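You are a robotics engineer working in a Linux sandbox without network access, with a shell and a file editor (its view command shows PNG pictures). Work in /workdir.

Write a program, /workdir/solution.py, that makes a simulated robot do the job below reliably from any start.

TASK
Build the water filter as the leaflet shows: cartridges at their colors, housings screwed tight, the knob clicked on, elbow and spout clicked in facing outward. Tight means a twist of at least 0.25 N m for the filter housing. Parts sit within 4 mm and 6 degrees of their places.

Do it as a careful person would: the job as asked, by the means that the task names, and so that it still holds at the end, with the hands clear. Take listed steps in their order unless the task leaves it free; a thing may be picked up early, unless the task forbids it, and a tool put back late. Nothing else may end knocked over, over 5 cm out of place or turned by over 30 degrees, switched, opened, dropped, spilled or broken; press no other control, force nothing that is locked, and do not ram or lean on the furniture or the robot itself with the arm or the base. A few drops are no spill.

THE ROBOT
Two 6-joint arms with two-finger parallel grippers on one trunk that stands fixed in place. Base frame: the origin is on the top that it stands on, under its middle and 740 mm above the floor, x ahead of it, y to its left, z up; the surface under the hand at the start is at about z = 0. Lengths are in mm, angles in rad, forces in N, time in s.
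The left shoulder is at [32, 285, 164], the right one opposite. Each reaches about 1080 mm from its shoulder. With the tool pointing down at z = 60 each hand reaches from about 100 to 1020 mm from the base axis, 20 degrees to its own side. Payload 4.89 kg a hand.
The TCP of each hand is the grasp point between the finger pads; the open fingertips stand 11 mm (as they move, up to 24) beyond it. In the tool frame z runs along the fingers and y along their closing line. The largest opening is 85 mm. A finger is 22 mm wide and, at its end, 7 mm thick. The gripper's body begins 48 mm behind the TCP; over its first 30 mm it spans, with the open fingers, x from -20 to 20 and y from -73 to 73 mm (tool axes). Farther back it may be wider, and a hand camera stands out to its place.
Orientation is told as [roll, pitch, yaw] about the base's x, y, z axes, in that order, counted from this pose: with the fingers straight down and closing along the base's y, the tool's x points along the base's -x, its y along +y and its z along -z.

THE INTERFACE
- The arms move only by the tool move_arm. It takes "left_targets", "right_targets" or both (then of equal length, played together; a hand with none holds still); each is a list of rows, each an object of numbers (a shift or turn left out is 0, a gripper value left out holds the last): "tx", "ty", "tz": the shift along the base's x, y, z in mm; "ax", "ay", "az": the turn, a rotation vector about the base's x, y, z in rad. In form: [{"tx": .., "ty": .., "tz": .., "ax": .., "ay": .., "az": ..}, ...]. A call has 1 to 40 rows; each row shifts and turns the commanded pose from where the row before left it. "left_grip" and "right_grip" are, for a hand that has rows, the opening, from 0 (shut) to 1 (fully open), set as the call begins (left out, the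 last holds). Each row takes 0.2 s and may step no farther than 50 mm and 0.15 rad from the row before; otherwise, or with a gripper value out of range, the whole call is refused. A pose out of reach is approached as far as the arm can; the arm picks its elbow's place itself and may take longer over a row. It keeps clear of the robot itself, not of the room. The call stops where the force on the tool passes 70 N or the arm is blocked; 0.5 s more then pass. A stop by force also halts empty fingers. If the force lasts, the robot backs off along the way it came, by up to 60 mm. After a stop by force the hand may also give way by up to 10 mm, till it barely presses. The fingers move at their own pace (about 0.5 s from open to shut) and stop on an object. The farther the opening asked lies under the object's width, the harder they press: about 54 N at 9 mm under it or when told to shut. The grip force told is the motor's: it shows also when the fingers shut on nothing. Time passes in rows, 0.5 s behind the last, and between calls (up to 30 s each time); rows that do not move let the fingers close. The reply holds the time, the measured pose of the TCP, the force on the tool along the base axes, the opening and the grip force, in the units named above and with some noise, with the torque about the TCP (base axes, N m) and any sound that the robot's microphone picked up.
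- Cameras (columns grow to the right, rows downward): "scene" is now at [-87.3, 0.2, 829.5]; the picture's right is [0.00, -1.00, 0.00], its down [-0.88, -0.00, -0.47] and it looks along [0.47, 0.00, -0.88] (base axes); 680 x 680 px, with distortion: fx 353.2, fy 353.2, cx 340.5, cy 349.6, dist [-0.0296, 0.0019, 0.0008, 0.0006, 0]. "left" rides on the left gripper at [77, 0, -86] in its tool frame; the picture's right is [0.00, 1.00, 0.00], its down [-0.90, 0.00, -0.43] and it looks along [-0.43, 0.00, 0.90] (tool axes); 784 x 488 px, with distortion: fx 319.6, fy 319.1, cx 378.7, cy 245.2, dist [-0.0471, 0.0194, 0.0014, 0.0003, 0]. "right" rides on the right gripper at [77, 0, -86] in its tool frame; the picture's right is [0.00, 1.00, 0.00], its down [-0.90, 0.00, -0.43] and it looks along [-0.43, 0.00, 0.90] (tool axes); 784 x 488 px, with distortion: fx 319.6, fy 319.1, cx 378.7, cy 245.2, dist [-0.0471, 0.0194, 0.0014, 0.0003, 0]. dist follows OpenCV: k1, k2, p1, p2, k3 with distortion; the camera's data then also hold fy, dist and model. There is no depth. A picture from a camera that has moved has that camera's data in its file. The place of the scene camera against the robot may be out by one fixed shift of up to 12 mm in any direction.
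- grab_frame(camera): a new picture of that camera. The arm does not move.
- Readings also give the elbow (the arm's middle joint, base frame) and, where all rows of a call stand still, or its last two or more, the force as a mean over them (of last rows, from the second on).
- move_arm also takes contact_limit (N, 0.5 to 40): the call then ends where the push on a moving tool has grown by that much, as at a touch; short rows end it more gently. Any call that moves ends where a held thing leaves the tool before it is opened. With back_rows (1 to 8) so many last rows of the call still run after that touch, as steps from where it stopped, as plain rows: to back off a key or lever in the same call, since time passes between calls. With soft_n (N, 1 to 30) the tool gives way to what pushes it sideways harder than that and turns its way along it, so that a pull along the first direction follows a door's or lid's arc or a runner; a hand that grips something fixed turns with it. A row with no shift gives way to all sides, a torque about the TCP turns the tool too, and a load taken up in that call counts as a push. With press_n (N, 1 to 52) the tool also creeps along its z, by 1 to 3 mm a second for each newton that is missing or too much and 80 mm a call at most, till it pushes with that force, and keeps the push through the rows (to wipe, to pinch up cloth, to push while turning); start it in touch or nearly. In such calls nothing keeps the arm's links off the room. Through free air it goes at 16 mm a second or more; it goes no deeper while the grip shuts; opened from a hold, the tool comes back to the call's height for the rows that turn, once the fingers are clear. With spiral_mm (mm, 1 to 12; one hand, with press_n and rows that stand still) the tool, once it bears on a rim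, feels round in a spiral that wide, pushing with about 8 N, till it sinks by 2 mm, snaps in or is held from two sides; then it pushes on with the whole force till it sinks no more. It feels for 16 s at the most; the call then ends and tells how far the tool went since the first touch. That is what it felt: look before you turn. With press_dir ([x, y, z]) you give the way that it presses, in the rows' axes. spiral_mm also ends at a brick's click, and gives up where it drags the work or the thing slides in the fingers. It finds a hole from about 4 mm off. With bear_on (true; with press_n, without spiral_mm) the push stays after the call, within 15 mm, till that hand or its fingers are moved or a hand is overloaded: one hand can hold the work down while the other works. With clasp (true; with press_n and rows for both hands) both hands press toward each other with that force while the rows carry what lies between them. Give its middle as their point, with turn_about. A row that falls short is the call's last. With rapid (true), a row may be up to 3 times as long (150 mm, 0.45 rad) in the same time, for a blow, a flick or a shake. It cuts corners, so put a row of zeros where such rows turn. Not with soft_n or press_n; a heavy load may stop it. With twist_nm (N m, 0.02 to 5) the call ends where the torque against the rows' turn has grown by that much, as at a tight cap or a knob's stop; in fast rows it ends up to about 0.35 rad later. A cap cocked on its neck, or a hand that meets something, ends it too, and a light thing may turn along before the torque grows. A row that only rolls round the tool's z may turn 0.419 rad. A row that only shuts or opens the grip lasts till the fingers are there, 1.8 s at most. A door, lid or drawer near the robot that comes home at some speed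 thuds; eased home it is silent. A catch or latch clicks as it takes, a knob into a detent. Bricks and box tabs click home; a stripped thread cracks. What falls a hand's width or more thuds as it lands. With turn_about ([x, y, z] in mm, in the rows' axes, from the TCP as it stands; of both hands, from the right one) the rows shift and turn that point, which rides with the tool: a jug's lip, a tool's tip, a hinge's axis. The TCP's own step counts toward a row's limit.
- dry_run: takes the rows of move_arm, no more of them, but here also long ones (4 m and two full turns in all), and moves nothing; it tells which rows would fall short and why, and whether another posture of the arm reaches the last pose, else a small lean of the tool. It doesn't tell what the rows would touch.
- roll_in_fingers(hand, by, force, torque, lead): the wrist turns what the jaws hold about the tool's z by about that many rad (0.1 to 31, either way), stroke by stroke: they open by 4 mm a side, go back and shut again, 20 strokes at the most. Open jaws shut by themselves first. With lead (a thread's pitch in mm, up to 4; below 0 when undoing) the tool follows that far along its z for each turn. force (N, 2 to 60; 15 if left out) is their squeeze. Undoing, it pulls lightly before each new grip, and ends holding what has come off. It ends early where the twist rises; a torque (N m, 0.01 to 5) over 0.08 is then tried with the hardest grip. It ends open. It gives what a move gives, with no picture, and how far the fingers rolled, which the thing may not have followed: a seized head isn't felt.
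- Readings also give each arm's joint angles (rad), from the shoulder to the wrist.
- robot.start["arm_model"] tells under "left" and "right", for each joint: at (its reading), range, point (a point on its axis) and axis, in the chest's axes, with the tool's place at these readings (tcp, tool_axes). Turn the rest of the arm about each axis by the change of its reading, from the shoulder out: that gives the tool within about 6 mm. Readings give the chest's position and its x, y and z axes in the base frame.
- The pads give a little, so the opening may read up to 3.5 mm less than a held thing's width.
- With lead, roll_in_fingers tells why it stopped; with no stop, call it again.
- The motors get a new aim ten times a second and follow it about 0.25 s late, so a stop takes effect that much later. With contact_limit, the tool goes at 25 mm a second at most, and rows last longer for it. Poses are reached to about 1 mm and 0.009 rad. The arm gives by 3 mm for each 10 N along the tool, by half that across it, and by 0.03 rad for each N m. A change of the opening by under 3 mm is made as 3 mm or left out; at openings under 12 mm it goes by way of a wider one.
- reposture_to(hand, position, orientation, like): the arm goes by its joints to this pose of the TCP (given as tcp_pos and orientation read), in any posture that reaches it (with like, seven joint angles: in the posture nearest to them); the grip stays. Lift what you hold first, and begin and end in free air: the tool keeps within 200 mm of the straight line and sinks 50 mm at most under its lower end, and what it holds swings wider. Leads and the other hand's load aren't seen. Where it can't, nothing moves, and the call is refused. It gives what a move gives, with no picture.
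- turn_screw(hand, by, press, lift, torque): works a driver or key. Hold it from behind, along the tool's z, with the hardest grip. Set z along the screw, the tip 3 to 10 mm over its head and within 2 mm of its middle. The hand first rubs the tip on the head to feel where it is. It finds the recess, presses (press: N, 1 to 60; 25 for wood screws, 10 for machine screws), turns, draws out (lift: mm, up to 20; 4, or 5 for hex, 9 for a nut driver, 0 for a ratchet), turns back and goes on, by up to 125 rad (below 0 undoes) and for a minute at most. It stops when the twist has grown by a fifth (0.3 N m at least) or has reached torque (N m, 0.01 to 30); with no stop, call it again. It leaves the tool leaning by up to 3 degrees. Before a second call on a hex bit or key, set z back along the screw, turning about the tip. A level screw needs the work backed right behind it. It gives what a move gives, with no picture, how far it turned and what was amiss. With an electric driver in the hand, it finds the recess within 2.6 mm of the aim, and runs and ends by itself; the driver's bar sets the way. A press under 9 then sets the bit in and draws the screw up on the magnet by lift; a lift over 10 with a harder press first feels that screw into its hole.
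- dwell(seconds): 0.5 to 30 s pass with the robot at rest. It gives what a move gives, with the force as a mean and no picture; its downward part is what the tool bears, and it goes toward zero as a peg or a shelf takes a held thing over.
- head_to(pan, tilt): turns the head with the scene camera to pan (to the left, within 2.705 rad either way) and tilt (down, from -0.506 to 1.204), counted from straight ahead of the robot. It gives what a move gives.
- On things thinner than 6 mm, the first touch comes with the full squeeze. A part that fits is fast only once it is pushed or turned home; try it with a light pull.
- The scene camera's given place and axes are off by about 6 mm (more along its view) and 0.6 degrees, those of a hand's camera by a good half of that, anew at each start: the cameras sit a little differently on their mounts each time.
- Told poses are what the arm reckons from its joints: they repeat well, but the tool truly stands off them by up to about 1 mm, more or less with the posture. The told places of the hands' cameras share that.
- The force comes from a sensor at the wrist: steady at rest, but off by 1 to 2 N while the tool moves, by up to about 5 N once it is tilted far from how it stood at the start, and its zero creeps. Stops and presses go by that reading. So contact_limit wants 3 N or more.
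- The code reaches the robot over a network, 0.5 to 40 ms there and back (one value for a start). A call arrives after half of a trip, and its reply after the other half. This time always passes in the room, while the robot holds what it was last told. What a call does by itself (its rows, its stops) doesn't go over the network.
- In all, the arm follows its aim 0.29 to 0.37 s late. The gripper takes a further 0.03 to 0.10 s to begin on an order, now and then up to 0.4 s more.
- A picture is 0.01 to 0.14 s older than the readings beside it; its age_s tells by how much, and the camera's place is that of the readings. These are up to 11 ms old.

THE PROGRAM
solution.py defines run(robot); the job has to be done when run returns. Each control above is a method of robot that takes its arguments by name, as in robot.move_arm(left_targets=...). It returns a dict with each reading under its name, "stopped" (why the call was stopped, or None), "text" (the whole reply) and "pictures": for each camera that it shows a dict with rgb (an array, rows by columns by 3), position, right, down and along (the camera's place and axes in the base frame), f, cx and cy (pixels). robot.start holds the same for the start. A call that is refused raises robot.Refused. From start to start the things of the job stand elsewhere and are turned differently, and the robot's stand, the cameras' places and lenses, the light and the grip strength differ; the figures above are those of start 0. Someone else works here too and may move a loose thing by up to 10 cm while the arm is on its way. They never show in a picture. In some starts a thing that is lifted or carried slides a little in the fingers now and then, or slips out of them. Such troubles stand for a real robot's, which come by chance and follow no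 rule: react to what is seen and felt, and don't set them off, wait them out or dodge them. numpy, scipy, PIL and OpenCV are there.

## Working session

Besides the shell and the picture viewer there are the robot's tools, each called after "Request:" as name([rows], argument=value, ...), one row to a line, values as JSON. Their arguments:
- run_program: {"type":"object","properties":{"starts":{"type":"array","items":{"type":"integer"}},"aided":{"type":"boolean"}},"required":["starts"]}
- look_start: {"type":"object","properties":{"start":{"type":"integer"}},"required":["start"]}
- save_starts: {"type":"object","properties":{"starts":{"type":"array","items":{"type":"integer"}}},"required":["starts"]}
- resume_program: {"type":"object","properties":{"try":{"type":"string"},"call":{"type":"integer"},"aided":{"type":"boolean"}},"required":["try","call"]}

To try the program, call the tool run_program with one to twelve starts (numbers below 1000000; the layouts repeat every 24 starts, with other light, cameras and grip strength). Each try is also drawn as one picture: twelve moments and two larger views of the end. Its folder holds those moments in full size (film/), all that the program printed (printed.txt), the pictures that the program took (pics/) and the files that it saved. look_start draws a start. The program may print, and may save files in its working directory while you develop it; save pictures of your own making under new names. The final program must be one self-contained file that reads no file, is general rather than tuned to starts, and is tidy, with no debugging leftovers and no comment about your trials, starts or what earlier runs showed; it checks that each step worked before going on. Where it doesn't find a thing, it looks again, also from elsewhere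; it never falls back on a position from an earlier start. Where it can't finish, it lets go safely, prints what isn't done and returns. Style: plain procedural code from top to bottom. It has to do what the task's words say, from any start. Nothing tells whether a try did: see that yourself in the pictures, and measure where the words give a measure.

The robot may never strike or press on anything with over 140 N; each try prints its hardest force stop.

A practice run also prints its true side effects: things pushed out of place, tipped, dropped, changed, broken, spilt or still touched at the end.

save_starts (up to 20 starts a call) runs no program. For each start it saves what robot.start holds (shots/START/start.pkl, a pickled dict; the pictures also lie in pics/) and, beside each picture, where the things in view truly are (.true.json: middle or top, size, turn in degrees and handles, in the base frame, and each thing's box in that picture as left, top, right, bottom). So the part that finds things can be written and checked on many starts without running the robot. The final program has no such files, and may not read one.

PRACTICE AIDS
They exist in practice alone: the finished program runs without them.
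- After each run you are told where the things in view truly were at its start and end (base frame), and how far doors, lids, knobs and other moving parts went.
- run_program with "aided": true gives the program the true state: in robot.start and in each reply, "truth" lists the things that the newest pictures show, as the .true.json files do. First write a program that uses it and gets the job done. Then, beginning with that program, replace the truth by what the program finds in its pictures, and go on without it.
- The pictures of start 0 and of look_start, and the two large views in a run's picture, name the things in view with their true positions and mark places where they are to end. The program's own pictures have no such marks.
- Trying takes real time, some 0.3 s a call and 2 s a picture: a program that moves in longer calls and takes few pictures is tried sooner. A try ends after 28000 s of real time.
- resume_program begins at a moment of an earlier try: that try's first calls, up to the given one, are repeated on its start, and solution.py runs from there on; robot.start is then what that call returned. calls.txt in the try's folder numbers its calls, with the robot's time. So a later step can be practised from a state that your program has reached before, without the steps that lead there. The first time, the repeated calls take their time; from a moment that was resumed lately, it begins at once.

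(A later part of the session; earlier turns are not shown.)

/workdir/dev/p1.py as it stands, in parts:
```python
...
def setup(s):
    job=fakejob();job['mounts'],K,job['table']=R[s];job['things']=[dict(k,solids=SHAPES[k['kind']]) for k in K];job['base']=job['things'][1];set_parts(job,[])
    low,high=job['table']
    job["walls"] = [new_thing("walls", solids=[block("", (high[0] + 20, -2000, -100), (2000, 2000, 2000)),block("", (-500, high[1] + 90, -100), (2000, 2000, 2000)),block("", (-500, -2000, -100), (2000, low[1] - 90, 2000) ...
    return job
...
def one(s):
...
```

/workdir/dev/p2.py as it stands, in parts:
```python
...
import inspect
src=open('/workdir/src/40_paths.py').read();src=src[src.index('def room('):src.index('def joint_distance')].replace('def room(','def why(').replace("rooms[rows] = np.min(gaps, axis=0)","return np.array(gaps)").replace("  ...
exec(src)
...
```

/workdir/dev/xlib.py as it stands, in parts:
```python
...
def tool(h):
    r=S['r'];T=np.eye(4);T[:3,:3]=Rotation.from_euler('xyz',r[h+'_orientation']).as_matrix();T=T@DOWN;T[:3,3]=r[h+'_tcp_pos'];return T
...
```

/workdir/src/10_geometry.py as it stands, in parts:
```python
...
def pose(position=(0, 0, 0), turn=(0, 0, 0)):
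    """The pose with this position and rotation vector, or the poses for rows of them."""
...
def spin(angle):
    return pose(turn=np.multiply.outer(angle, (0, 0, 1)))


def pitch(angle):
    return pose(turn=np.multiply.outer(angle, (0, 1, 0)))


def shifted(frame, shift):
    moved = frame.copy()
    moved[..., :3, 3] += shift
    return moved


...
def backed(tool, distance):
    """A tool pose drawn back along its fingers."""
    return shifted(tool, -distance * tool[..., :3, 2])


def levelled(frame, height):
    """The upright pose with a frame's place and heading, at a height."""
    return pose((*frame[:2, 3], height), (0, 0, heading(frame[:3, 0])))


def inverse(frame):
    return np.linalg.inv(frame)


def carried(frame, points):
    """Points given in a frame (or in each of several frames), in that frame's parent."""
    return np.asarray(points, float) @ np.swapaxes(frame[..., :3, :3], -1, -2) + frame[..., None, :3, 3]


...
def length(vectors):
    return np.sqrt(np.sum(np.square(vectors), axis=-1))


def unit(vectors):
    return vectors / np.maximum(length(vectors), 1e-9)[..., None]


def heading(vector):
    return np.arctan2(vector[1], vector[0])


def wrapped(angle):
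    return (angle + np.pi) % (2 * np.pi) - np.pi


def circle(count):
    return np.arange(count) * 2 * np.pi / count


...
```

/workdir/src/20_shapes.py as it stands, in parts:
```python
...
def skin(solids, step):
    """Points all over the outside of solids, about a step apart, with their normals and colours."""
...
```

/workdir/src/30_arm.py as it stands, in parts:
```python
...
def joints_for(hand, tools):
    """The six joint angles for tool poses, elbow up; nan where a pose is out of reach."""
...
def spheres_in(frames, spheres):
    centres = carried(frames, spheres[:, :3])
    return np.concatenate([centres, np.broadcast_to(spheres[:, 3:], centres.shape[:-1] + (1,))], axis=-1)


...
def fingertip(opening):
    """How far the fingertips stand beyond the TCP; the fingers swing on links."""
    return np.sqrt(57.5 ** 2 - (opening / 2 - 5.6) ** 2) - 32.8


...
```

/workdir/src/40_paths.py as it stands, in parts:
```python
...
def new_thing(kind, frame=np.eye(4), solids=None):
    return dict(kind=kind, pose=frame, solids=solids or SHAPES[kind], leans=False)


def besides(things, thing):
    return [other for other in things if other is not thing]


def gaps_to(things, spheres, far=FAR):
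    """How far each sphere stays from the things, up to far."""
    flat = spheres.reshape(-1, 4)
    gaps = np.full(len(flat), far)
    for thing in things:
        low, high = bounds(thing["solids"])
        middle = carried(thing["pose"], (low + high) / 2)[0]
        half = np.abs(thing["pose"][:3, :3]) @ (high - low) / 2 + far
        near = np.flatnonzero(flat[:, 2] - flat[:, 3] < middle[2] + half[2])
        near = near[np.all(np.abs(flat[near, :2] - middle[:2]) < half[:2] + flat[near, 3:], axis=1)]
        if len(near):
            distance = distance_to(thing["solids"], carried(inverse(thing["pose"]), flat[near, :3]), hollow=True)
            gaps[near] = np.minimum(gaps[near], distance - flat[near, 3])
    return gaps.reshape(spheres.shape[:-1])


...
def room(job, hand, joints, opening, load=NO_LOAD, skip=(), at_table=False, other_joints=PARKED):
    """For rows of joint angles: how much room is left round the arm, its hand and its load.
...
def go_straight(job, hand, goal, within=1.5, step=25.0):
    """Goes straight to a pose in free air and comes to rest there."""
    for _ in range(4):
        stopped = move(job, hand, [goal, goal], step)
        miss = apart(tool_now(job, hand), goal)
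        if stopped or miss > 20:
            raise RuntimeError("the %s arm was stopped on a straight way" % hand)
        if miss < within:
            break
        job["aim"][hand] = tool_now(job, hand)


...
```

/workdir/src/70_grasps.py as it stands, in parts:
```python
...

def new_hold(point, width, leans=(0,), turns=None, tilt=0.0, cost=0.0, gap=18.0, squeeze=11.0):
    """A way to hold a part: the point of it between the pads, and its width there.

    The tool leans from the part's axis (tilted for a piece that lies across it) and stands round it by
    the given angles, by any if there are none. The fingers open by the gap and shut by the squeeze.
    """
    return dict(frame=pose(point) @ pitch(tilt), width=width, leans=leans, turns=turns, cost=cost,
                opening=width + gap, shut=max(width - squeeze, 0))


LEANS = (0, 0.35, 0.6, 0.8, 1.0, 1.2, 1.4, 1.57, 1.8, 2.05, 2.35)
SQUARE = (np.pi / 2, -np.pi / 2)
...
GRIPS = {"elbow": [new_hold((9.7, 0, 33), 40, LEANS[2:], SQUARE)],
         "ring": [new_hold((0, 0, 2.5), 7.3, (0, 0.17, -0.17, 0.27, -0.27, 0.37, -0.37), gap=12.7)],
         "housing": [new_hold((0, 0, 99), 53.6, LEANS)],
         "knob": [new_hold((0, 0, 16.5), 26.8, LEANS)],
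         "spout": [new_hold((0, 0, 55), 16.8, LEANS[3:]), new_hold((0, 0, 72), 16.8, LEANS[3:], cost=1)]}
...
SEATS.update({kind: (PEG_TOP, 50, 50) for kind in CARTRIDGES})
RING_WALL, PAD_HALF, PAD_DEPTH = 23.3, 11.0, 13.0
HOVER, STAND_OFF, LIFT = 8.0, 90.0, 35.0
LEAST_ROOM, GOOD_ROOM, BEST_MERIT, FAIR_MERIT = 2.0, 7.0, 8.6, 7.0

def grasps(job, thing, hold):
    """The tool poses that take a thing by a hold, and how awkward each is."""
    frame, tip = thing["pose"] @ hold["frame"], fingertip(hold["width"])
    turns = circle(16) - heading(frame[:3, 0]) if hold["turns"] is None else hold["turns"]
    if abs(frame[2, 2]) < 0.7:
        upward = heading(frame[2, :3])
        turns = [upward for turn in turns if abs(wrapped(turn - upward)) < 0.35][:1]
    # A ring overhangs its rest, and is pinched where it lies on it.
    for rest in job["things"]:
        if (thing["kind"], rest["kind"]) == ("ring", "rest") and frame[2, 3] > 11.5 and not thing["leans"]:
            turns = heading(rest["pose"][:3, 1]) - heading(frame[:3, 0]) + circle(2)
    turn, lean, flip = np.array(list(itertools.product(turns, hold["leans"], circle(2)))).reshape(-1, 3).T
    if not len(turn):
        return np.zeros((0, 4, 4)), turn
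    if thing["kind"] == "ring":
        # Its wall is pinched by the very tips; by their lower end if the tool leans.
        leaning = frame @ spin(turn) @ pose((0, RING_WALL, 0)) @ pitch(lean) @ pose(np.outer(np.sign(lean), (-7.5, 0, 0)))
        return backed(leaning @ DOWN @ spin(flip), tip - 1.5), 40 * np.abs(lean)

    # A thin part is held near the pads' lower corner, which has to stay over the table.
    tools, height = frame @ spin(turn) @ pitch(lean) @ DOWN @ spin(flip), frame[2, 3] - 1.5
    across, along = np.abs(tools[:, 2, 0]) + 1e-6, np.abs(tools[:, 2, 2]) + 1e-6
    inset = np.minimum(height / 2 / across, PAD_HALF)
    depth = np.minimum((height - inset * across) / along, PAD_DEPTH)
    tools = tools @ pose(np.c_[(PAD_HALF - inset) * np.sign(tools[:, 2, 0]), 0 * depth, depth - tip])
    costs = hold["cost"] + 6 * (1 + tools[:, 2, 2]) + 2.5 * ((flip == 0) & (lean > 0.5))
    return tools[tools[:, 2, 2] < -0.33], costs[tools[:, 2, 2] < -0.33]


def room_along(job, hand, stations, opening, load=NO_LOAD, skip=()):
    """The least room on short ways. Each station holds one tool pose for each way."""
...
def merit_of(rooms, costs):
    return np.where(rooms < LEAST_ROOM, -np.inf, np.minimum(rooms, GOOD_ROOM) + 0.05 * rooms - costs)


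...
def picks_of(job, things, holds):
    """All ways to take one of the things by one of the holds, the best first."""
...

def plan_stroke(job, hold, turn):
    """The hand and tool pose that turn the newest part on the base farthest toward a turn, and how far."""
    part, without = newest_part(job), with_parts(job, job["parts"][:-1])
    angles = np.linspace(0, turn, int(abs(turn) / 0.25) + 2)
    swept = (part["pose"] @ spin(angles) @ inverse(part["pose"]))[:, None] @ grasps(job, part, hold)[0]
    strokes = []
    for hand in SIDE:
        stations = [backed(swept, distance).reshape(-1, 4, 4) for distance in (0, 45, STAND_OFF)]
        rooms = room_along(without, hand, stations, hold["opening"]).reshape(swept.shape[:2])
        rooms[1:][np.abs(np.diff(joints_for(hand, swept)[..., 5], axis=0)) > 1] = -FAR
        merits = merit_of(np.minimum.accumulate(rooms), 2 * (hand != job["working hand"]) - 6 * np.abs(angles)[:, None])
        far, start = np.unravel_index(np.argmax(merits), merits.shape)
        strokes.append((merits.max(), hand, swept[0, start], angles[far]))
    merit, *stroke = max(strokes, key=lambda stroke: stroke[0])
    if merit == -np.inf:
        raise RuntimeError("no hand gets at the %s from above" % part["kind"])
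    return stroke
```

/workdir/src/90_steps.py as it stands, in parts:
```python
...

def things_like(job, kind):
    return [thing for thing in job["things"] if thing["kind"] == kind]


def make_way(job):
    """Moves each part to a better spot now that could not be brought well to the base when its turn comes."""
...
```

```bash
cd /workdir && cat > dev/q1.py <<'E'
exec(open('/workdir/dev/p1.py').read().split("if __name__")[0])
for s in range(24):
    job=setup(s);rest=things_like(job,'rest')[0]
    out=[]
    for r in things_like(job,'ring'):
        P=picks_of(job,[r],GRIPS['ring'])
        up=[p for p in P if p['tool'][2,2]<-.999]
        loc=carried(inverse(rest['pose']),r['pose'][:3,3])[0]
        out.append('(%.0f,%.0f) loc(%.0f,%.1f) up %s'%(*r['pose'][:2,3],*loc[:2],'%s%.1f'%(up[0]['hand'][0],up[0]['merit']) if up else 'NONE'))
    print(s,'rest yaw %.0f'%np.degrees(heading(rest['pose'][:3,0])),' | '.join(out))
E
python3 dev/q1.py
```

```text
0 rest yaw -80 (280,-266) loc(-83,-0.4) up r8.4 | (296,-350) loc(1,-0.2) up r8.6 | (311,-432) loc(85,0.1) up r8.9
1 rest yaw 77 (379,-346) loc(83,0.1) up r8.6 | (361,-428) loc(-2,-0.1) up r8.8 | (342,-510) loc(-86,0.1) up r9.0
2 rest yaw 113 (244,-351) loc(-84,0.3) up l6.9 | (178,-194) loc(85,0.0) up l7.3 | (211,-272) loc(1,0.3) up l7.1
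3 rest yaw -109 (254,-232) loc(-86,-0.2) up r8.4 | (199,-391) loc(83,-0.0) up l6.8 | (226,-312) loc(-2,-0.0) up l7.0
4 rest yaw -87 (189,-252) loc(-86,-0.2) up l7.1 | (197,-421) loc(84,-0.2) up NONE | (194,-336) loc(-1,-0.1) up l6.9
5 rest yaw -62 (155,-96) loc(-85,-0.3) up r7.8 | (195,-170) loc(-1,0.2) up l7.3 | (236,-247) loc(86,0.3) up r8.4
6 rest yaw -92 (285,-377) loc(-89,0.0) up l6.8 | (282,-461) loc(-5,0.0) up NONE | (278,-546) loc(80,0.1) up r9.1
7 rest yaw -96 (275,-351) loc(-88,0.3) up l6.9 | (266,-435) loc(-3,0.2) up l6.7 | (256,-519) loc(81,0.1) up NONE
8 rest yaw -64 (192,-369) loc(-1,-1.0) up NONE | (156,-293) loc(-85,-0.3) up l7.0 | (229,-445) loc(83,-0.9) up NONE
9 rest yaw 73 (267,-212) loc(86,-0.2) up r8.3 | (242,-293) loc(2,0.2) up l7.0 | (217,-374) loc(-83,-0.5) up l6.8
10 rest yaw 84 (205,-182) loc(85,0.1) up l7.3 | (186,-350) loc(-84,0.7) up l6.9 | (196,-266) loc(1,0.1) up l7.1
11 rest yaw -100 (269,-309) loc(91,0.2) up r8.5 | (296,-143) loc(-77,-0.3) up r8.1 | (282,-226) loc(7,-0.0) up r8.3
12 rest yaw -128 (204,-159) loc(-85,0.3) up r8.0 | (152,-224) loc(-2,-0.4) up l7.2 | (101,-290) loc(82,-0.5) up l7.0
13 rest yaw -64 (331,-564) loc(84,-0.5) up r9.2 | (259,-412) loc(-84,-0.3) up l6.7 | (295,-488) loc(0,-0.6) up r9.0
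14 rest yaw 61 (307,-293) loc(-3,0.0) up r8.5 | (267,-367) loc(-88,-0.4) up l6.9 | (347,-219) loc(81,-0.0) up r8.3
15 rest yaw -54 (168,-266) loc(-91,-0.3) up l7.1 | (218,-335) loc(-6,-0.5) up l6.9 | (268,-402) loc(78,-0.0) up l6.8
16 rest yaw 103 (262,-359) loc(84,0.1) up l6.9 | (281,-442) loc(-0,0.2) up l6.7 | (300,-524) loc(-85,0.1) up r9.1
17 rest yaw -82 (196,-197) loc(-85,-0.3) up r8.3 | (220,-364) loc(84,-1.5) up l6.9 | (209,-281) loc(-0,-0.4) up l7.1
18 rest yaw 82 (313,-321) loc(-5,0.1) up r8.6 | (301,-405) loc(-89,0.0) up r8.8 | (325,-238) loc(79,0.2) up r8.4
19 rest yaw -54 (86,-129) loc(-85,-0.2) up l7.5 | (135,-197) loc(-0,-0.2) up l7.3 | (185,-265) loc(84,-0.2) up l7.1
20 rest yaw 93 (145,-129) loc(92,0.5) up l7.5 | (149,-213) loc(8,0.4) up l7.2 | (154,-296) loc(-76,0.2) up l7.0
21 rest yaw -92 (242,-311) loc(-82,0.0) up l7.0 | (239,-395) loc(3,0.7) up l6.8 | (236,-480) loc(87,1.0) up NONE
22 rest yaw -53 (209,-343) loc(-2,-2.0) up l6.9 | (162,-276) loc(-84,-0.3) up l7.1 | (261,-410) loc(83,-0.6) up l6.7
23 rest yaw -88 (249,-190) loc(-84,-0.8) up r8.2 | (254,-358) loc(84,-0.5) up l6.9 | (251,-275) loc(-0,-0.6) up r8.5
```

```bash
cd /workdir && sed -n '/== step 11/,/TROUBLE/p' runs/039_start7/log.txt | grep -E "feel|line up" | head -40; sed -n '/== step 1 /,/== step 2/p' runs/039_start7/log.txt | cut -c1-200
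```

```text
 636   feel [ 0.25 -0.42  0.34] [0.8, -1.0, 0.9] 
 640   line up [  0.21   3.9  -30.73]
 642   line up [-0.5   0.15  0.14]
 647   feel [0.4 0.2 8.1] [-0.8, -1.3, 1.4] stopped in row 16 (right hand): the forc
 649   line up [0.51 0.87 0.24]
 652   feel [0.2  0.34 8.1 ] [-1.1, -1.9, 1.5] stopped in row 16 (right hand): the forc
 654   line up [1.04 0.32 0.16]
 659   feel [0.1 0.2 8.2] [-1.5, -1.4, 1.3] stopped in row 15 (right hand): the forc
 661   line up [-1.2   1.19  0.25]
 664   feel [ 0.37 -0.13  8.51] [-1.2, -1.2, 1.0] stopped in row 15 (right hand): the forc
 666   line up [-0.86 -0.81  0.33]
 670   feel [0.06 0.51 8.34] [-0.6, -0.6, 0.8] stopped in row 16 (right hand): the forc
 672   line up [ 1.32 -0.18  0.48]
 675   feel [0.39 0.46 8.45] [-0.3, -0.9, 1.0] stopped in row 16 (right hand): the forc
 677   line up [0.4  2.35 0.51]
 682   feel [0.7 1.  8.1] [-0.2, -0.8, 1.5] stopped in row 16 (right hand): the forc
 684   line up [-0.9  -0.06  0.07]
 687   feel [0.35 0.6  8.25] [-0.4, -0.7, 1.7] stopped in row 16 (right hand): the forc
 689   line up [ 1.18 -1.74  0.43]
 692   feel [0.54 0.21 7.76] [-0.3, -0.6, 1.1] stopped in row 16 (right hand): the forc
 723   feel [-0.26  0.01 -0.06] [2.2, -3.0, 1.3] 
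 727   line up [  1.45   0.93 -33.38]
 732   line up [0.   0.47 0.35]
 734   feel [ 0.19 -0.33  0.06] [1.4, -3.4, 1.1] 
 744   feel [ 0.41 -0.4   0.03] [-0.2, -0.4, 0.0] 
 101 == step 1 ring 220.5
 101 fetch ring left [ 273.76 -350.73   12.  ] lie [-0. -0. -1.] merit 6.9
 106   base [187. 281.] [438. 419.] [ 1.02  0.58 -0.22  0.34 -0.72  1.15]
 106   locate ring True 0.89 628 0.74
 111   feel [ 0.34 -0.54  3.23] [0.1, -0.2, 1.0] stopped in row 29 (left hand): the force
 113   closed ring 7.1 60.7
 116   base [894.] [1237.] [-0.65  0.31 -0.29  0.19  1.4  -3.46]
 116   held [0.78 0.78 0.79] 0 [-0.14  0.59 -0.06  0.04  0.01 -0.  ]
 116   line up [ -0.29   0.92 -35.06]
 118   base [790.] [1224.] [-0.12 -0.27 -0.22 -0.07  1.29 -0.12]
 118   held [0.82 0.81 0.81] 0 [ 0.04 -0.34 -0.02  0.02  0.03 -0.02]
 118   line up [ 0.44 -0.07 -0.39]
 123   feel [ 0.4 -0.5  0.8] [0.0, -0.8, -0.1] 
 124   base [696.] [1201.] [ 0.32 -0.03 -0.36 -0.54  0.85  0.95]
 124   held [0.82 0.79 0.8 ] 0 [-0.21  0.31 -0.08 -0.01  0.02 -0.  ]
 124   line up [ 0.11  0.35 -0.82]
 130   base [902.] [1254.] [ 0.07  0.28 -0.12  0.35  1.29 -1.08]
 130   inspect ring [0.85 0.86] [-0.44 -0.69 -1.18  2.33  1.54 -0.11] [ 1.42 -2.02  5.25  1.98  1.    6.25]
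 133   base [671.] [957.] [-0.57  0.42  0.39  0.62  0.57 -0.71]
 133   inspect ring [0.84 0.84] [ 0.57 -1.07 -1.97 -4.1   0.67 -0.  ] [ 0.53 -0.96 -1.6  -4.62  0.76  4.79]
 139   feel [ 0.56 -1.08 29.06] [-0.4, 0.0, 1.7] stopped in row 9 (left hand): the force 
 142   base [693.] [968.] [-0.38 -0.12  0.43  0.73  0.65 -0.72]
 142   inspect ring [0.86 0.86] [ 0.49 -1.21 -1.97 -4.12  0.96  0.03] [  0.55  -0.47  -0.72 -28.67   0.32  -0.62]
 145   base [699.] [970.] [0.2  0.03 0.41 0.61 0.49 0.21]
 145   inspect ring [0.87 0.89] [-1.17 -0.48 -2.14  1.33  4.2   0.02] [ 0.23 -0.5   1.42 -2.47 27.43 -7.25]
 151   feel [ 0.05 -0.23 28.66] [-0.4, -1.2, 1.6] stopped in row 8 (left hand): the force 
 154   base [679.] [974.] [0.07 0.04 0.56 0.69 0.57 0.19]
 154   inspect ring [0.88 0.89] [-1.14 -0.68 -1.85  0.88  3.9  -0.13] [ 0.89 -0.42  3.71  0.52  3.67  5.99]
 157   base [477.] [786.] [ 0.04 -1.07  0.13 -0.44 -0.52  0.26]
 157   inspect ring [0.89 0.89] [-0.05 -0.93 -1.49  1.83 -3.74  0.05] [-2.63 -1.51  6.56  1.75 -2.92 -6.64]
 163   feel [-0.22  0.3  28.86] [-0.6, -0.7, 1.6] stopped in row 8 (left hand): the force 
 166   base [489.] [810.] [-0.08 -0.25  0.15 -0.36 -0.68 -0.39]
 166   inspect ring [0.88 0.86] [-0.08 -0.97 -1.21  2.29 -3.51  0.04] [-2.58 -1.49  5.99  2.5  -2.53 -6.41]
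 166 == step 2 ring 315.1
```

```bash
cd /workdir && cat dev/t4.py; cat dev/v4.py; grep -h "feel" runs/039_start{0,2,4}/log.txt | grep -v "\] $" | cut -c1-130 | head -70
```

```text
exec(open('/workdir/dev/rp.py').read())
for run in sys.argv[1:]:
  F=frames(run);last=None
  for c,x in F.items():
    h=x['camera'];parts=x['job']['parts']
    if h=='scene' or not parts or parts[-1][0]!='ring' or x['job']['held'][h] is not None or len(parts)==last: continue
    last=len(parts);job,P,h,held=look_at(F,c);P=P[:1];b=job['base'];b['pose']=levelled(b['pose'],0)
    fit_outline(job,P,b,BASE_PLAY,reaches=(6,4,2,2))
    part=newest_part(job);axes=part['pose'];others=with_parts(job,job['parts'][:-1])['things'];out=[]
    for play in np.array([1,1,.5,.005,.005,.01]),ANY_WAY:
        u=dict(part);out+=[round(edge_share(job,P,u,play,others,axes),2),twist_of(inverse(axes)@u['pose'])[:5]*(1,1,1,57,57)]
    print(run,c,*out)
exec(open('/workdir/dev/vlib.py').read())
GRIPS=globals().get('GRIPS',['housing','ring','spout','elbow','knob']+CARTRIDGES)
ORDER=['holder','rest']+['housing']*3+CARTRIDGES[::-1]+['ring']*3+['elbow','knob','spout']
def one(s):
    d,th=load(s);job=fakejob();t0=time.time();P=pics_of(job,d);t1=time.time()
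    job['table']=find_table(job,P[0]);out=[];known=[]
    leaf=find_thing(job,P[:1],new_thing('leaflet'),[]);base=find_thing(job,P[:1],new_thing('base'),[leaf]);b0=base['pose']
    sh=calibrate(job,[p for p in P if p['tag']=='cal'],base)
    s2=fit_outline(job,P[:1],base,ON_TABLE*1e-4,cameras=['scene'],reaches=(10,8,5,3,2,2))
    for p in P: mask_robot(job,p)
    job['table']=find_table(job,P[0]);leaf=find_thing(job,P,new_thing('leaflet'),[base])
    known=[leaf,base,new_thing('prop',leaf['pose']@inverse(RESTING['leaflet'][0]))]
    for k in ORDER:
        t=find_thing(job,P,new_thing(k),known)
        if t is None: out.append(k+' MISSING')
        else: known.append(t)
    for t in known[:2]+known[3:]:
        k=t['kind'];c=carried(t['pose'],middle_of(t['solids']) if k!='leaflet' else (0,1,0))[0]
        if k=='leaflet': c+=96*unit(t['pose'][:3,1]*(1,1,0))
        e,tr=min(((length(c[:2]-x['centre'][:2]),x) for x in th if KIND[x['name']]==k),key=lambda a:a[0])
        th.remove(tr);tilt=np.degrees(np.arccos(t['pose'][2,2]));f=''
        if k!='leaflet' and abs(tilt-tr['tilt'])>2: f+=' TILT%.0f/%d'%(tilt,tr['tilt'])
        if k in('base','spout','elbow'):
            dy=np.degrees(wrapped(heading(t['pose'][:3,0])-D(tr['yaw'])-np.pi*(k=='elbow')))
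            if abs(dy)>3: f+=' YAW%.0f'%dy
        if k=='housing' and tr['tilt']: f+=['',' FLIP'][int(np.cos(heading(t['pose'][:3,2])-D(tr['yaw']))<0)]
        if t['leans']: f+=' LEANS'
        if e>2.5 or f: out.append('%s%.0f%s'%(k[:3],e,f))
    return s,'%d %.0fs cal %.2f %.2f | '%(s,time.time()-t1,sh.min(),s2[0,0]/s2[1,0])+' '.join(out),(job['mounts'],known,job['table'])
if __name__=='__main__':
    import multiprocessing as mp,os
    f='/workdir/data/found.pkl';R=pickle.load(open(f,'rb')) if os.path.exists(f) else {}
    with mp.Pool(2) as pool:
        for s,txt,known in pool.imap(one,list(map(int,sys.argv[1:])) or range(24)): print(txt,flush=True);R[s]=known
    pickle.dump(R,open(f,'wb'))
  47   feel [0.05 0.16 1.61] [0.3, -0.2, 2.1] stopped in row 26 (left hand): the force
  63   feel [0.12 0.64 3.03] [-1.2, -0.2, 2.4] stopped in row 25 (right hand): the forc
  80   feel [ 0.43 -0.59  3.48] [-0.2, -0.2, -0.3] stopped in row 25 (right hand): the forc
 101   feel [ 0.4 -0.2  8.9] [0.8, 2.5, 2.3] stopped in row 13 (right hand): the forc
 108   feel [ 0.6 -0.1  9.4] [-0.1, 1.1, 2.3] stopped in row 13 (right hand): the forc
 112   feel [0.27 0.06 9.96] [-0.3, 2.0, 0.8] stopped in row 12 (right hand): the forc
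 116   feel [-0.   -0.28  9.42] [0.2, 2.7, 1.8] stopped in row 13 (right hand): the forc
 128   feel [ 0.5 -0.4  8.9] [1.6, 2.1, 0.8] stopped in row 13 (right hand): the forc
 133   feel [ 1.56 -0.91  7.18] [1.0, 1.3, 0.4] stopped in row 15 (right hand): the forc
 139   feel [0.91 0.05 9.47] [-0.1, 2.1, 1.7] stopped in row 12 (right hand): the forc
 151   feel [ 0.8 -0.2  9.7] [-0.8, 2.2, 1.2] stopped in row 13 (right hand): the forc
 179   feel [ 0.33  0.37 11.55] [0.2, -0.7, -0.1] stopped in row 23 (right hand): the forc
 191   feel [ 0.3  -0.01  3.35] [0.2, -0.2, -0.3] stopped in row 27 (right hand): the forc
 222   feel [-0.71  0.48  3.64] [0.2, 0.0, -0.5] stopped in row 23 (right hand): the forc
 254   feel [ 0.48 -0.32 28.96] [-0.9, 0.6, 0.0] stopped in row 7 (right hand): the force
 263   feel [-0.57  0.07  3.43] [0.1, 0.4, -0.6] stopped in row 24 (right hand): the forc
 419   feel [ 0.09  0.21 12.57] [0.4, -0.8, 1.5] stopped in row 23 (left hand): the force
 506   feel [ 0.39 -0.54 13.63] [0.1, -0.6, 1.3] stopped in row 20 (left hand): the force
 599   feel [-0.15 -0.61 12.55] [0.3, 0.8, -0.1] stopped in row 24 (right hand): the forc
 638   feel [ 0.24  0.07 13.1 ] [0.3, 0.8, -1.3] stopped in row 24 (right hand): the forc
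  77   feel [ 0.17 -0.35 11.  ] [-0.7, -0.9, 1.1] stopped in row 24 (right hand): the forc
 116   feel [ 0.2  -0.03  9.57] [0.2, -0.1, 0.6] stopped in row 27 (left hand): the force
 129   feel [ 0.41 -0.03  3.23] [-0.3, 0.3, 0.6] stopped in row 29 (left hand): the force
 163   feel [-0.35  0.01 28.96] [0.5, 0.3, 1.1] stopped in row 7 (left hand): the force 
 172   feel [-0.31 -0.8   3.13] [0.2, 0.0, 1.5] stopped in row 28 (left hand): the force
 199   feel [-0.24  0.31  3.33] [0.2, 0.1, 1.1] stopped in row 28 (left hand): the force
 237   feel [ 0.07 -0.49 28.76] [-0.2, 0.6, 1.7] stopped in row 8 (left hand): the force 
 369   feel [-0.63  0.25 11.14] [-0.2, -0.2, 1.1] stopped in row 25 (left hand): the force
 411   feel [ 0.3  0.  -0.9] [3.0, -1.5, -4.0] stopped in row 24 (left hand): the force
 462   feel [ 0.16 -0.2  11.65] [-0.2, -0.1, 1.4] stopped in row 25 (left hand): the force
 551   feel [-0.15 -0.01 11.48] [-0.2, -0.1, 0.7] stopped in row 25 (left hand): the force
 594   feel [0.7 0.  3.7] [0.3, -0.5, 0.5] stopped in row 16 (right hand): the forc
 599   feel [0.43 0.41 3.85] [-0.7, 0.1, 0.3] stopped in row 16 (right hand): the forc
 613   feel [ 0.21  0.22 12.32] [0.7, 0.3, 1.0] stopped in row 24 (right hand): the forc
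  49   feel [ 0.61 -0.46  5.57] [0.0, -0.6, 0.3] stopped in row 21 (right hand): the forc
  88   feel [ 0.4  -0.13 10.75] [-0.5, 0.2, 0.7] stopped in row 26 (right hand): the forc
 103   feel [-0.46 -0.28  3.64] [0.2, -0.4, 0.8] stopped in row 27 (left hand): the force
 136   feel [ 0.91 -0.54 28.96] [0.2, -0.2, 0.8] stopped in row 8 (left hand): the force 
 145   feel [0.3  0.13 3.74] [-0.5, -0.4, 1.3] stopped in row 26 (left hand): the force
 169   feel [-0.67 -0.5   4.03] [-0.5, -0.1, 2.0] stopped in row 26 (left hand): the force
 334   feel [ 0.14 -0.37  9.94] [-0.5, -0.4, 0.6] stopped in row 25 (left hand): the force
 424   feel [ 0.29 -0.01  9.94] [-0.1, 0.2, 0.5] stopped in row 26 (left hand): the force
 517   feel [-0.09 -0.53  9.68] [-0.1, 0.1, 1.1] stopped in row 27 (left hand): the force
 560   feel [ 0.49  0.63 12.94] [-0.1, 0.5, 1.2] stopped in row 23 (right hand): the forc
 581   feel [0.07 0.26 8.68] [0.8, 1.4, 0.5] stopped in row 17 (right hand): the forc
 586   feel [0.24 0.22 8.92] [0.6, 0.6, 0.1] stopped in row 16 (right hand): the forc
 591   feel [0.05 0.42 8.88] [-0.1, 0.8, 0.2] stopped in row 16 (right hand): the forc
 595   feel [0.08 0.14 8.71] [0.5, 0.4, 0.2] stopped in row 16 (right hand): the forc
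 601   feel [-0.42  0.43  8.73] [0.1, 0.7, 0.4] stopped in row 16 (right hand): the forc
 606   feel [-0.06  0.89  8.51] [0.0, 0.2, 0.0] stopped in row 16 (right hand): the forc
 613   feel [-0.95  0.5   8.53] [0.1, 0.7, 0.0] stopped in row 16 (right hand): the forc
 617   feel [0.15 0.09 8.53] [0.1, 0.3, 0.7] stopped in row 16 (right hand): the forc
 624   feel [0.1 0.6 8.4] [-0.1, 0.6, 0.2] stopped in row 16 (right hand): the forc
 669   feel [-0.3  0.1  8.5] [2.6, -1.3, 0.9] stopped in row 16 (left hand): the force
 674   feel [-0.2  -0.63  8.03] [2.9, -1.9, 0.3] stopped in row 16 (left hand): the force
 678   feel [-0.24  0.2   7.93] [2.8, -1.1, 0.7] stopped in row 16 (left hand): the force
 685   feel [ 0.  -0.1  8.8] [2.9, -1.7, 0.6] stopped in row 16 (left hand): the force
 694   feel [-0.2   0.38  8.12] [3.3, -1.4, 1.1] stopped in row 16 (left hand): the force
 702   feel [ 0.45 -0.09  8.53] [3.1, -1.3, 0.5] stopped in row 16 (left hand): the force
 709   feel [0.26 0.08 8.31] [2.9, -1.8, 0.3] stopped in row 16 (left hand): the force
 713   feel [-0.   -0.22  8.62] [3.3, -1.6, 1.2] stopped in row 15 (left hand): the force
 725   feel [0.4 0.7 7.7] [3.3, -1.3, 1.1] stopped in row 16 (left hand): the force
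 731   feel [-0.45 -0.13  1.34] [1.8, -1.0, 4.6] stopped in row 26 (left hand): the force
 771   feel [-0.22  0.16  8.12] [3.1, -1.0, 1.6] stopped in row 16 (left hand): the force
 776   feel [-0.24  0.39  8.23] [3.2, -1.6, 0.5] stopped in row 16 (left hand): the force
 781   feel [-0.24  0.23  8.17] [3.0, -1.0, 1.2] stopped in row 16 (left hand): the force
 785   feel [ 0.17 -0.01  8.25] [3.5, -1.5, 0.7] stopped in row 16 (left hand): the force
 797   feel [0.4 0.7 8.5] [3.2, -1.5, 1.5] stopped in row 16 (left hand): the force
 805   feel [-0.14  0.39  8.07] [2.4, -0.2, 1.1] stopped in row 16 (left hand): the force
 812   feel [-0.5  0.1  9. ] [3.1, -0.8, 2.2] stopped in row 16 (left hand): the force
```

```bash
cd /workdir && python3 - <<'E'
import re
def sub(f, a, b, n=1):
    s=open(f).read(); assert s.count(a)>=1, (f,a); 
    if n==1: assert s.count(a)==1,(f,a,s.count(a))
    open(f,'w').write(s.replace(a,b))
g='src/70_grasps.py'
sub(g,'''def new_hold(point, width, leans=(0,), turns=None, tilt=0.0, cost=0.0, gap=18.0, squeeze=11.0):
    """A way to hold a part: the point of it between the pads, and its width there.

    The tool leans from the part's axis (tilted for a piece that lies across it) and stands round it by
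    the given angles, by any if there are none. The fingers open by the gap and shut by the squeeze.
    """
    return dict(frame=pose(point) @ pitch(tilt), width=width, leans=leans, turns=turns, cost=cost,
                opening=width + gap, shut=max(width - squeeze, 0))
''','''def new_hold(point, width, leans=(0,), turns=None, tilt=0.0, cost=0.0, gap=18.0, squeeze=11.0, wall=0.0):
    """A way to hold a part: the point of it between the pads, and its width there.

    The tool leans from the part's axis (tilted for a piece that lies across it) and stands round it by
    the given angles, by any if there are none. The fingers open by the gap and shut by the squeeze.
    With wall, their very tips pinch a wall that is so far from the point.
    """
    return dict(frame=pose(point) @ pitch(tilt), width=width, leans=leans, turns=turns, cost=cost,
                opening=width + gap, shut=max(width - squeeze, 0), wall=wall)
''')
sub(g,'''LEANS = (0, 0.35,''','''RING_WALL, PAD_HALF, PAD_DEPTH = 23.3, 11.0, 13.0
LEANS = (0, 0.35,''')
sub(g,'''RING_WALL, PAD_HALF, PAD_DEPTH = 23.3, 11.0, 13.0
HOVER''','HOVER')
sub(g,'''7.3, (0, 0.17, -0.17, 0.27, -0.27, 0.37, -0.37), gap=12.7)]''','''7.3, gap=12.7, wall=RING_WALL)]''')
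s=open(g).read()
a=s.index('def grasps(');b=s.index('    # A thin part is held')
s=s[:a]+'''def rest_under(job, ring):
    """The rest that a ring lies flat on, or None."""
    for rest in things_like(job, "rest"):
        along, across, height = (inverse(rest["pose"]) @ ring["pose"])[:3, 3]
        if abs(along) < 105 and abs(across) < 11 and height > 9 and not ring["leans"]:
            return rest
    return None


def grasps(job, thing, hold):
    """The tool poses that take a thing by a hold, and how awkward each is."""
    frame, tip = thing["pose"] @ hold["frame"], fingertip(hold["width"])
    turns = circle(16) - heading(frame[:3, 0]) if hold["turns"] is None else hold["turns"]
    if abs(frame[2, 2]) < 0.7:
        upward = heading(frame[2, :3])
        turns = [upward for turn in turns if abs(wrapped(turn - upward)) < 0.35][:1]
    if hold["wall"] and thing["leans"]:
        turns = []
    elif hold["wall"] and rest_under(job, thing):
        # A ring overhangs its rest, and is pinched where it lies on it.
        turns = heading(rest_under(job, thing)["pose"][:3, 1]) - heading(frame[:3, 0]) + circle(2)
    turn, lean, flip = np.array(list(itertools.product(turns, hold["leans"], circle(2)))).reshape(-1, 3).T
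    if not len(turn):
        return np.zeros((0, 4, 4)), turn
    if hold["wall"]:
        return backed(frame @ spin(turn) @ pose((0, hold["wall"], 0)) @ DOWN @ spin(flip), tip - 1.5), lean

'''+s[b:]
s=s.replace('''    if thing["kind"] == "ring":
        tools = backed(tools, 16)''','''    if hold["wall"]:
        tools = backed(tools, 16)''')
s=s.replace('''def plan_stroke(''','''def drags_of(job, ring):
    """The shortest clear shifts along a ring's rest, or over the table, after which it can be pinched."""
    rest = rest_under(job, ring)
    others = dict(job, things=besides(job["things"], ring))
    flat = levelled(ring["pose"], ring["pose"][2, 3] if rest else 0)
    for way in heading(rest["pose"][:3, 0]) + circle(2) if rest else circle(8):
        for far in range(30, 190, 15):
            shift = far * np.array([np.cos(way), np.sin(way), 0])
            there = new_thing("ring", shifted(flat, shift))
            rim = spheres_in(there["pose"], np.insert(skin(ring["solids"], 8)[0], 3, 1.0, axis=1))
            if gaps_to(besides(others["things"], rest), rim).min() < 3 or rest_under(job, there) is not rest:
                break
            if picks_of(others, [there], GRIPS["ring"]) and (rest or far > 50):
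                yield shift
                break


def plan_drag(job, rings):
    """The hand, the ring, the pose of shut fingertips inside it and its shift, for the best way to drag one."""
    plans = []
    lean, way, flip = np.array(list(itertools.product((0, 0.12, 0.24, 0.36, 0.48), circle(12), circle(4)))).T
    for ring, hand in itertools.product(rings, SIDE):
        rest = rest_under(job, ring)
        middle = ring["pose"][:3, 3] * (1, 1, rest is not None)
        leaning = pose(middle + np.outer(1 + 14 * lean, UP), lean[:, None] * np.c_[np.cos(way), np.sin(way), 0 * way])
        for shift in drags_of(job, ring):
            tools = backed(leaning @ spin(heading(shift) + flip) @ DOWN, fingertip(0))
            ends = shifted(tools, shift + DRAG_SLACK * unit(shift))
            stations = [backed(tools, STAND_OFF), backed(tools, 45), tools, shifted(tools, shift / 2), ends, backed(ends, STAND_OFF)]
            merits = merit_of(room_along(job, hand, stations, 0, skip=[ring, rest]), 15 * lean + length(shift) / 100)
            plans.append((merits.max(), hand, ring, tools[np.argmax(merits)], shift))
    merit, *plan = max(plans, key=lambda plan: plan[0], default=[-np.inf])
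    if merit == -np.inf:
        raise RuntimeError("no hand gets at a ring")
    return plan


def plan_stroke(''')
s=s.replace('HOVER, STAND_OFF, LIFT = 8.0, 90.0, 35.0','HOVER, STAND_OFF, LIFT, DRAG_SLACK = 8.0, 90.0, 35.0, 10.0')
open(g,'w').write(s)
sub('src/90_steps.py','''def things_like(job, kind):
    return [thing for thing in job["things"] if thing["kind"] == kind]


''','')
sub('src/40_paths.py','''def gaps_to(''','''def things_like(job, kind):
    return [thing for thing in job["things"] if thing["kind"] == kind]


def gaps_to(''')
sub('src/40_paths.py','miss > 20','miss > 30')
E
cat > dev/q2.py <<'E'
exec(open('/workdir/dev/p1.py').read().split("if __name__")[0])
for s in 4,6,7,8,21:
    job=setup(s)
    while things_like(job,'ring'):
        rings=things_like(job,'ring');P=picks_of(job,rings,GRIPS['ring'])
        if P: job['things']=besides(job['things'],P[0]['thing']);continue
        t0=time.time();hand,ring,tool,shift=plan_drag(job,rings)
        print(s,hand,ring['pose'][:3,3],'z',tool[:3,2],'x',tool[:3,0],shift,room(job,hand,joints_for(hand,tool[None]),0,skip=[ring]+things_like(job,'rest'),at_table=True),'%.1fs'%(time.time()-t0))
        ring['pose']=shifted(ring['pose'],shift)
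E
python3 dev/q2.py
```

```text
4 left [ 197.43 -421.03   11.98] z [-0.21 -0.12 -0.97] x [ 0.06 -0.99  0.11] [-2.83 59.93  0.  ] [32.] 0.3s
6 left [ 281.68 -460.84   12.  ] z [-0.06 -0.1  -0.99] x [-0.04 -0.99  0.11] [ 1.25 29.97  0.  ] [32.] 0.3s
7 right [ 256.38 -518.72   11.99] z [-0.12  0.21 -0.97] x [-0.12 -0.97 -0.19] [ 6.4  59.66  0.  ] [32.] 0.1s
8 left [ 192.18 -368.99   12.  ] z [-0.1  -0.06 -0.99] x [ 0.9   0.43 -0.12] [-19.45  40.58   0.  ] [9.71] 0.2s
8 left [ 228.75 -444.91   12.  ] z [-0.1  -0.06 -0.99] x [ 0.9   0.43 -0.12] [-58.35 121.74   0.  ] [11.29] 0.3s
21 left [ 235.54 -479.78   11.99] z [-0.12 -0.21 -0.97] x [-0.03 -0.98  0.21] [ 2.54 59.95  0.  ] [32.] 0.2s
```

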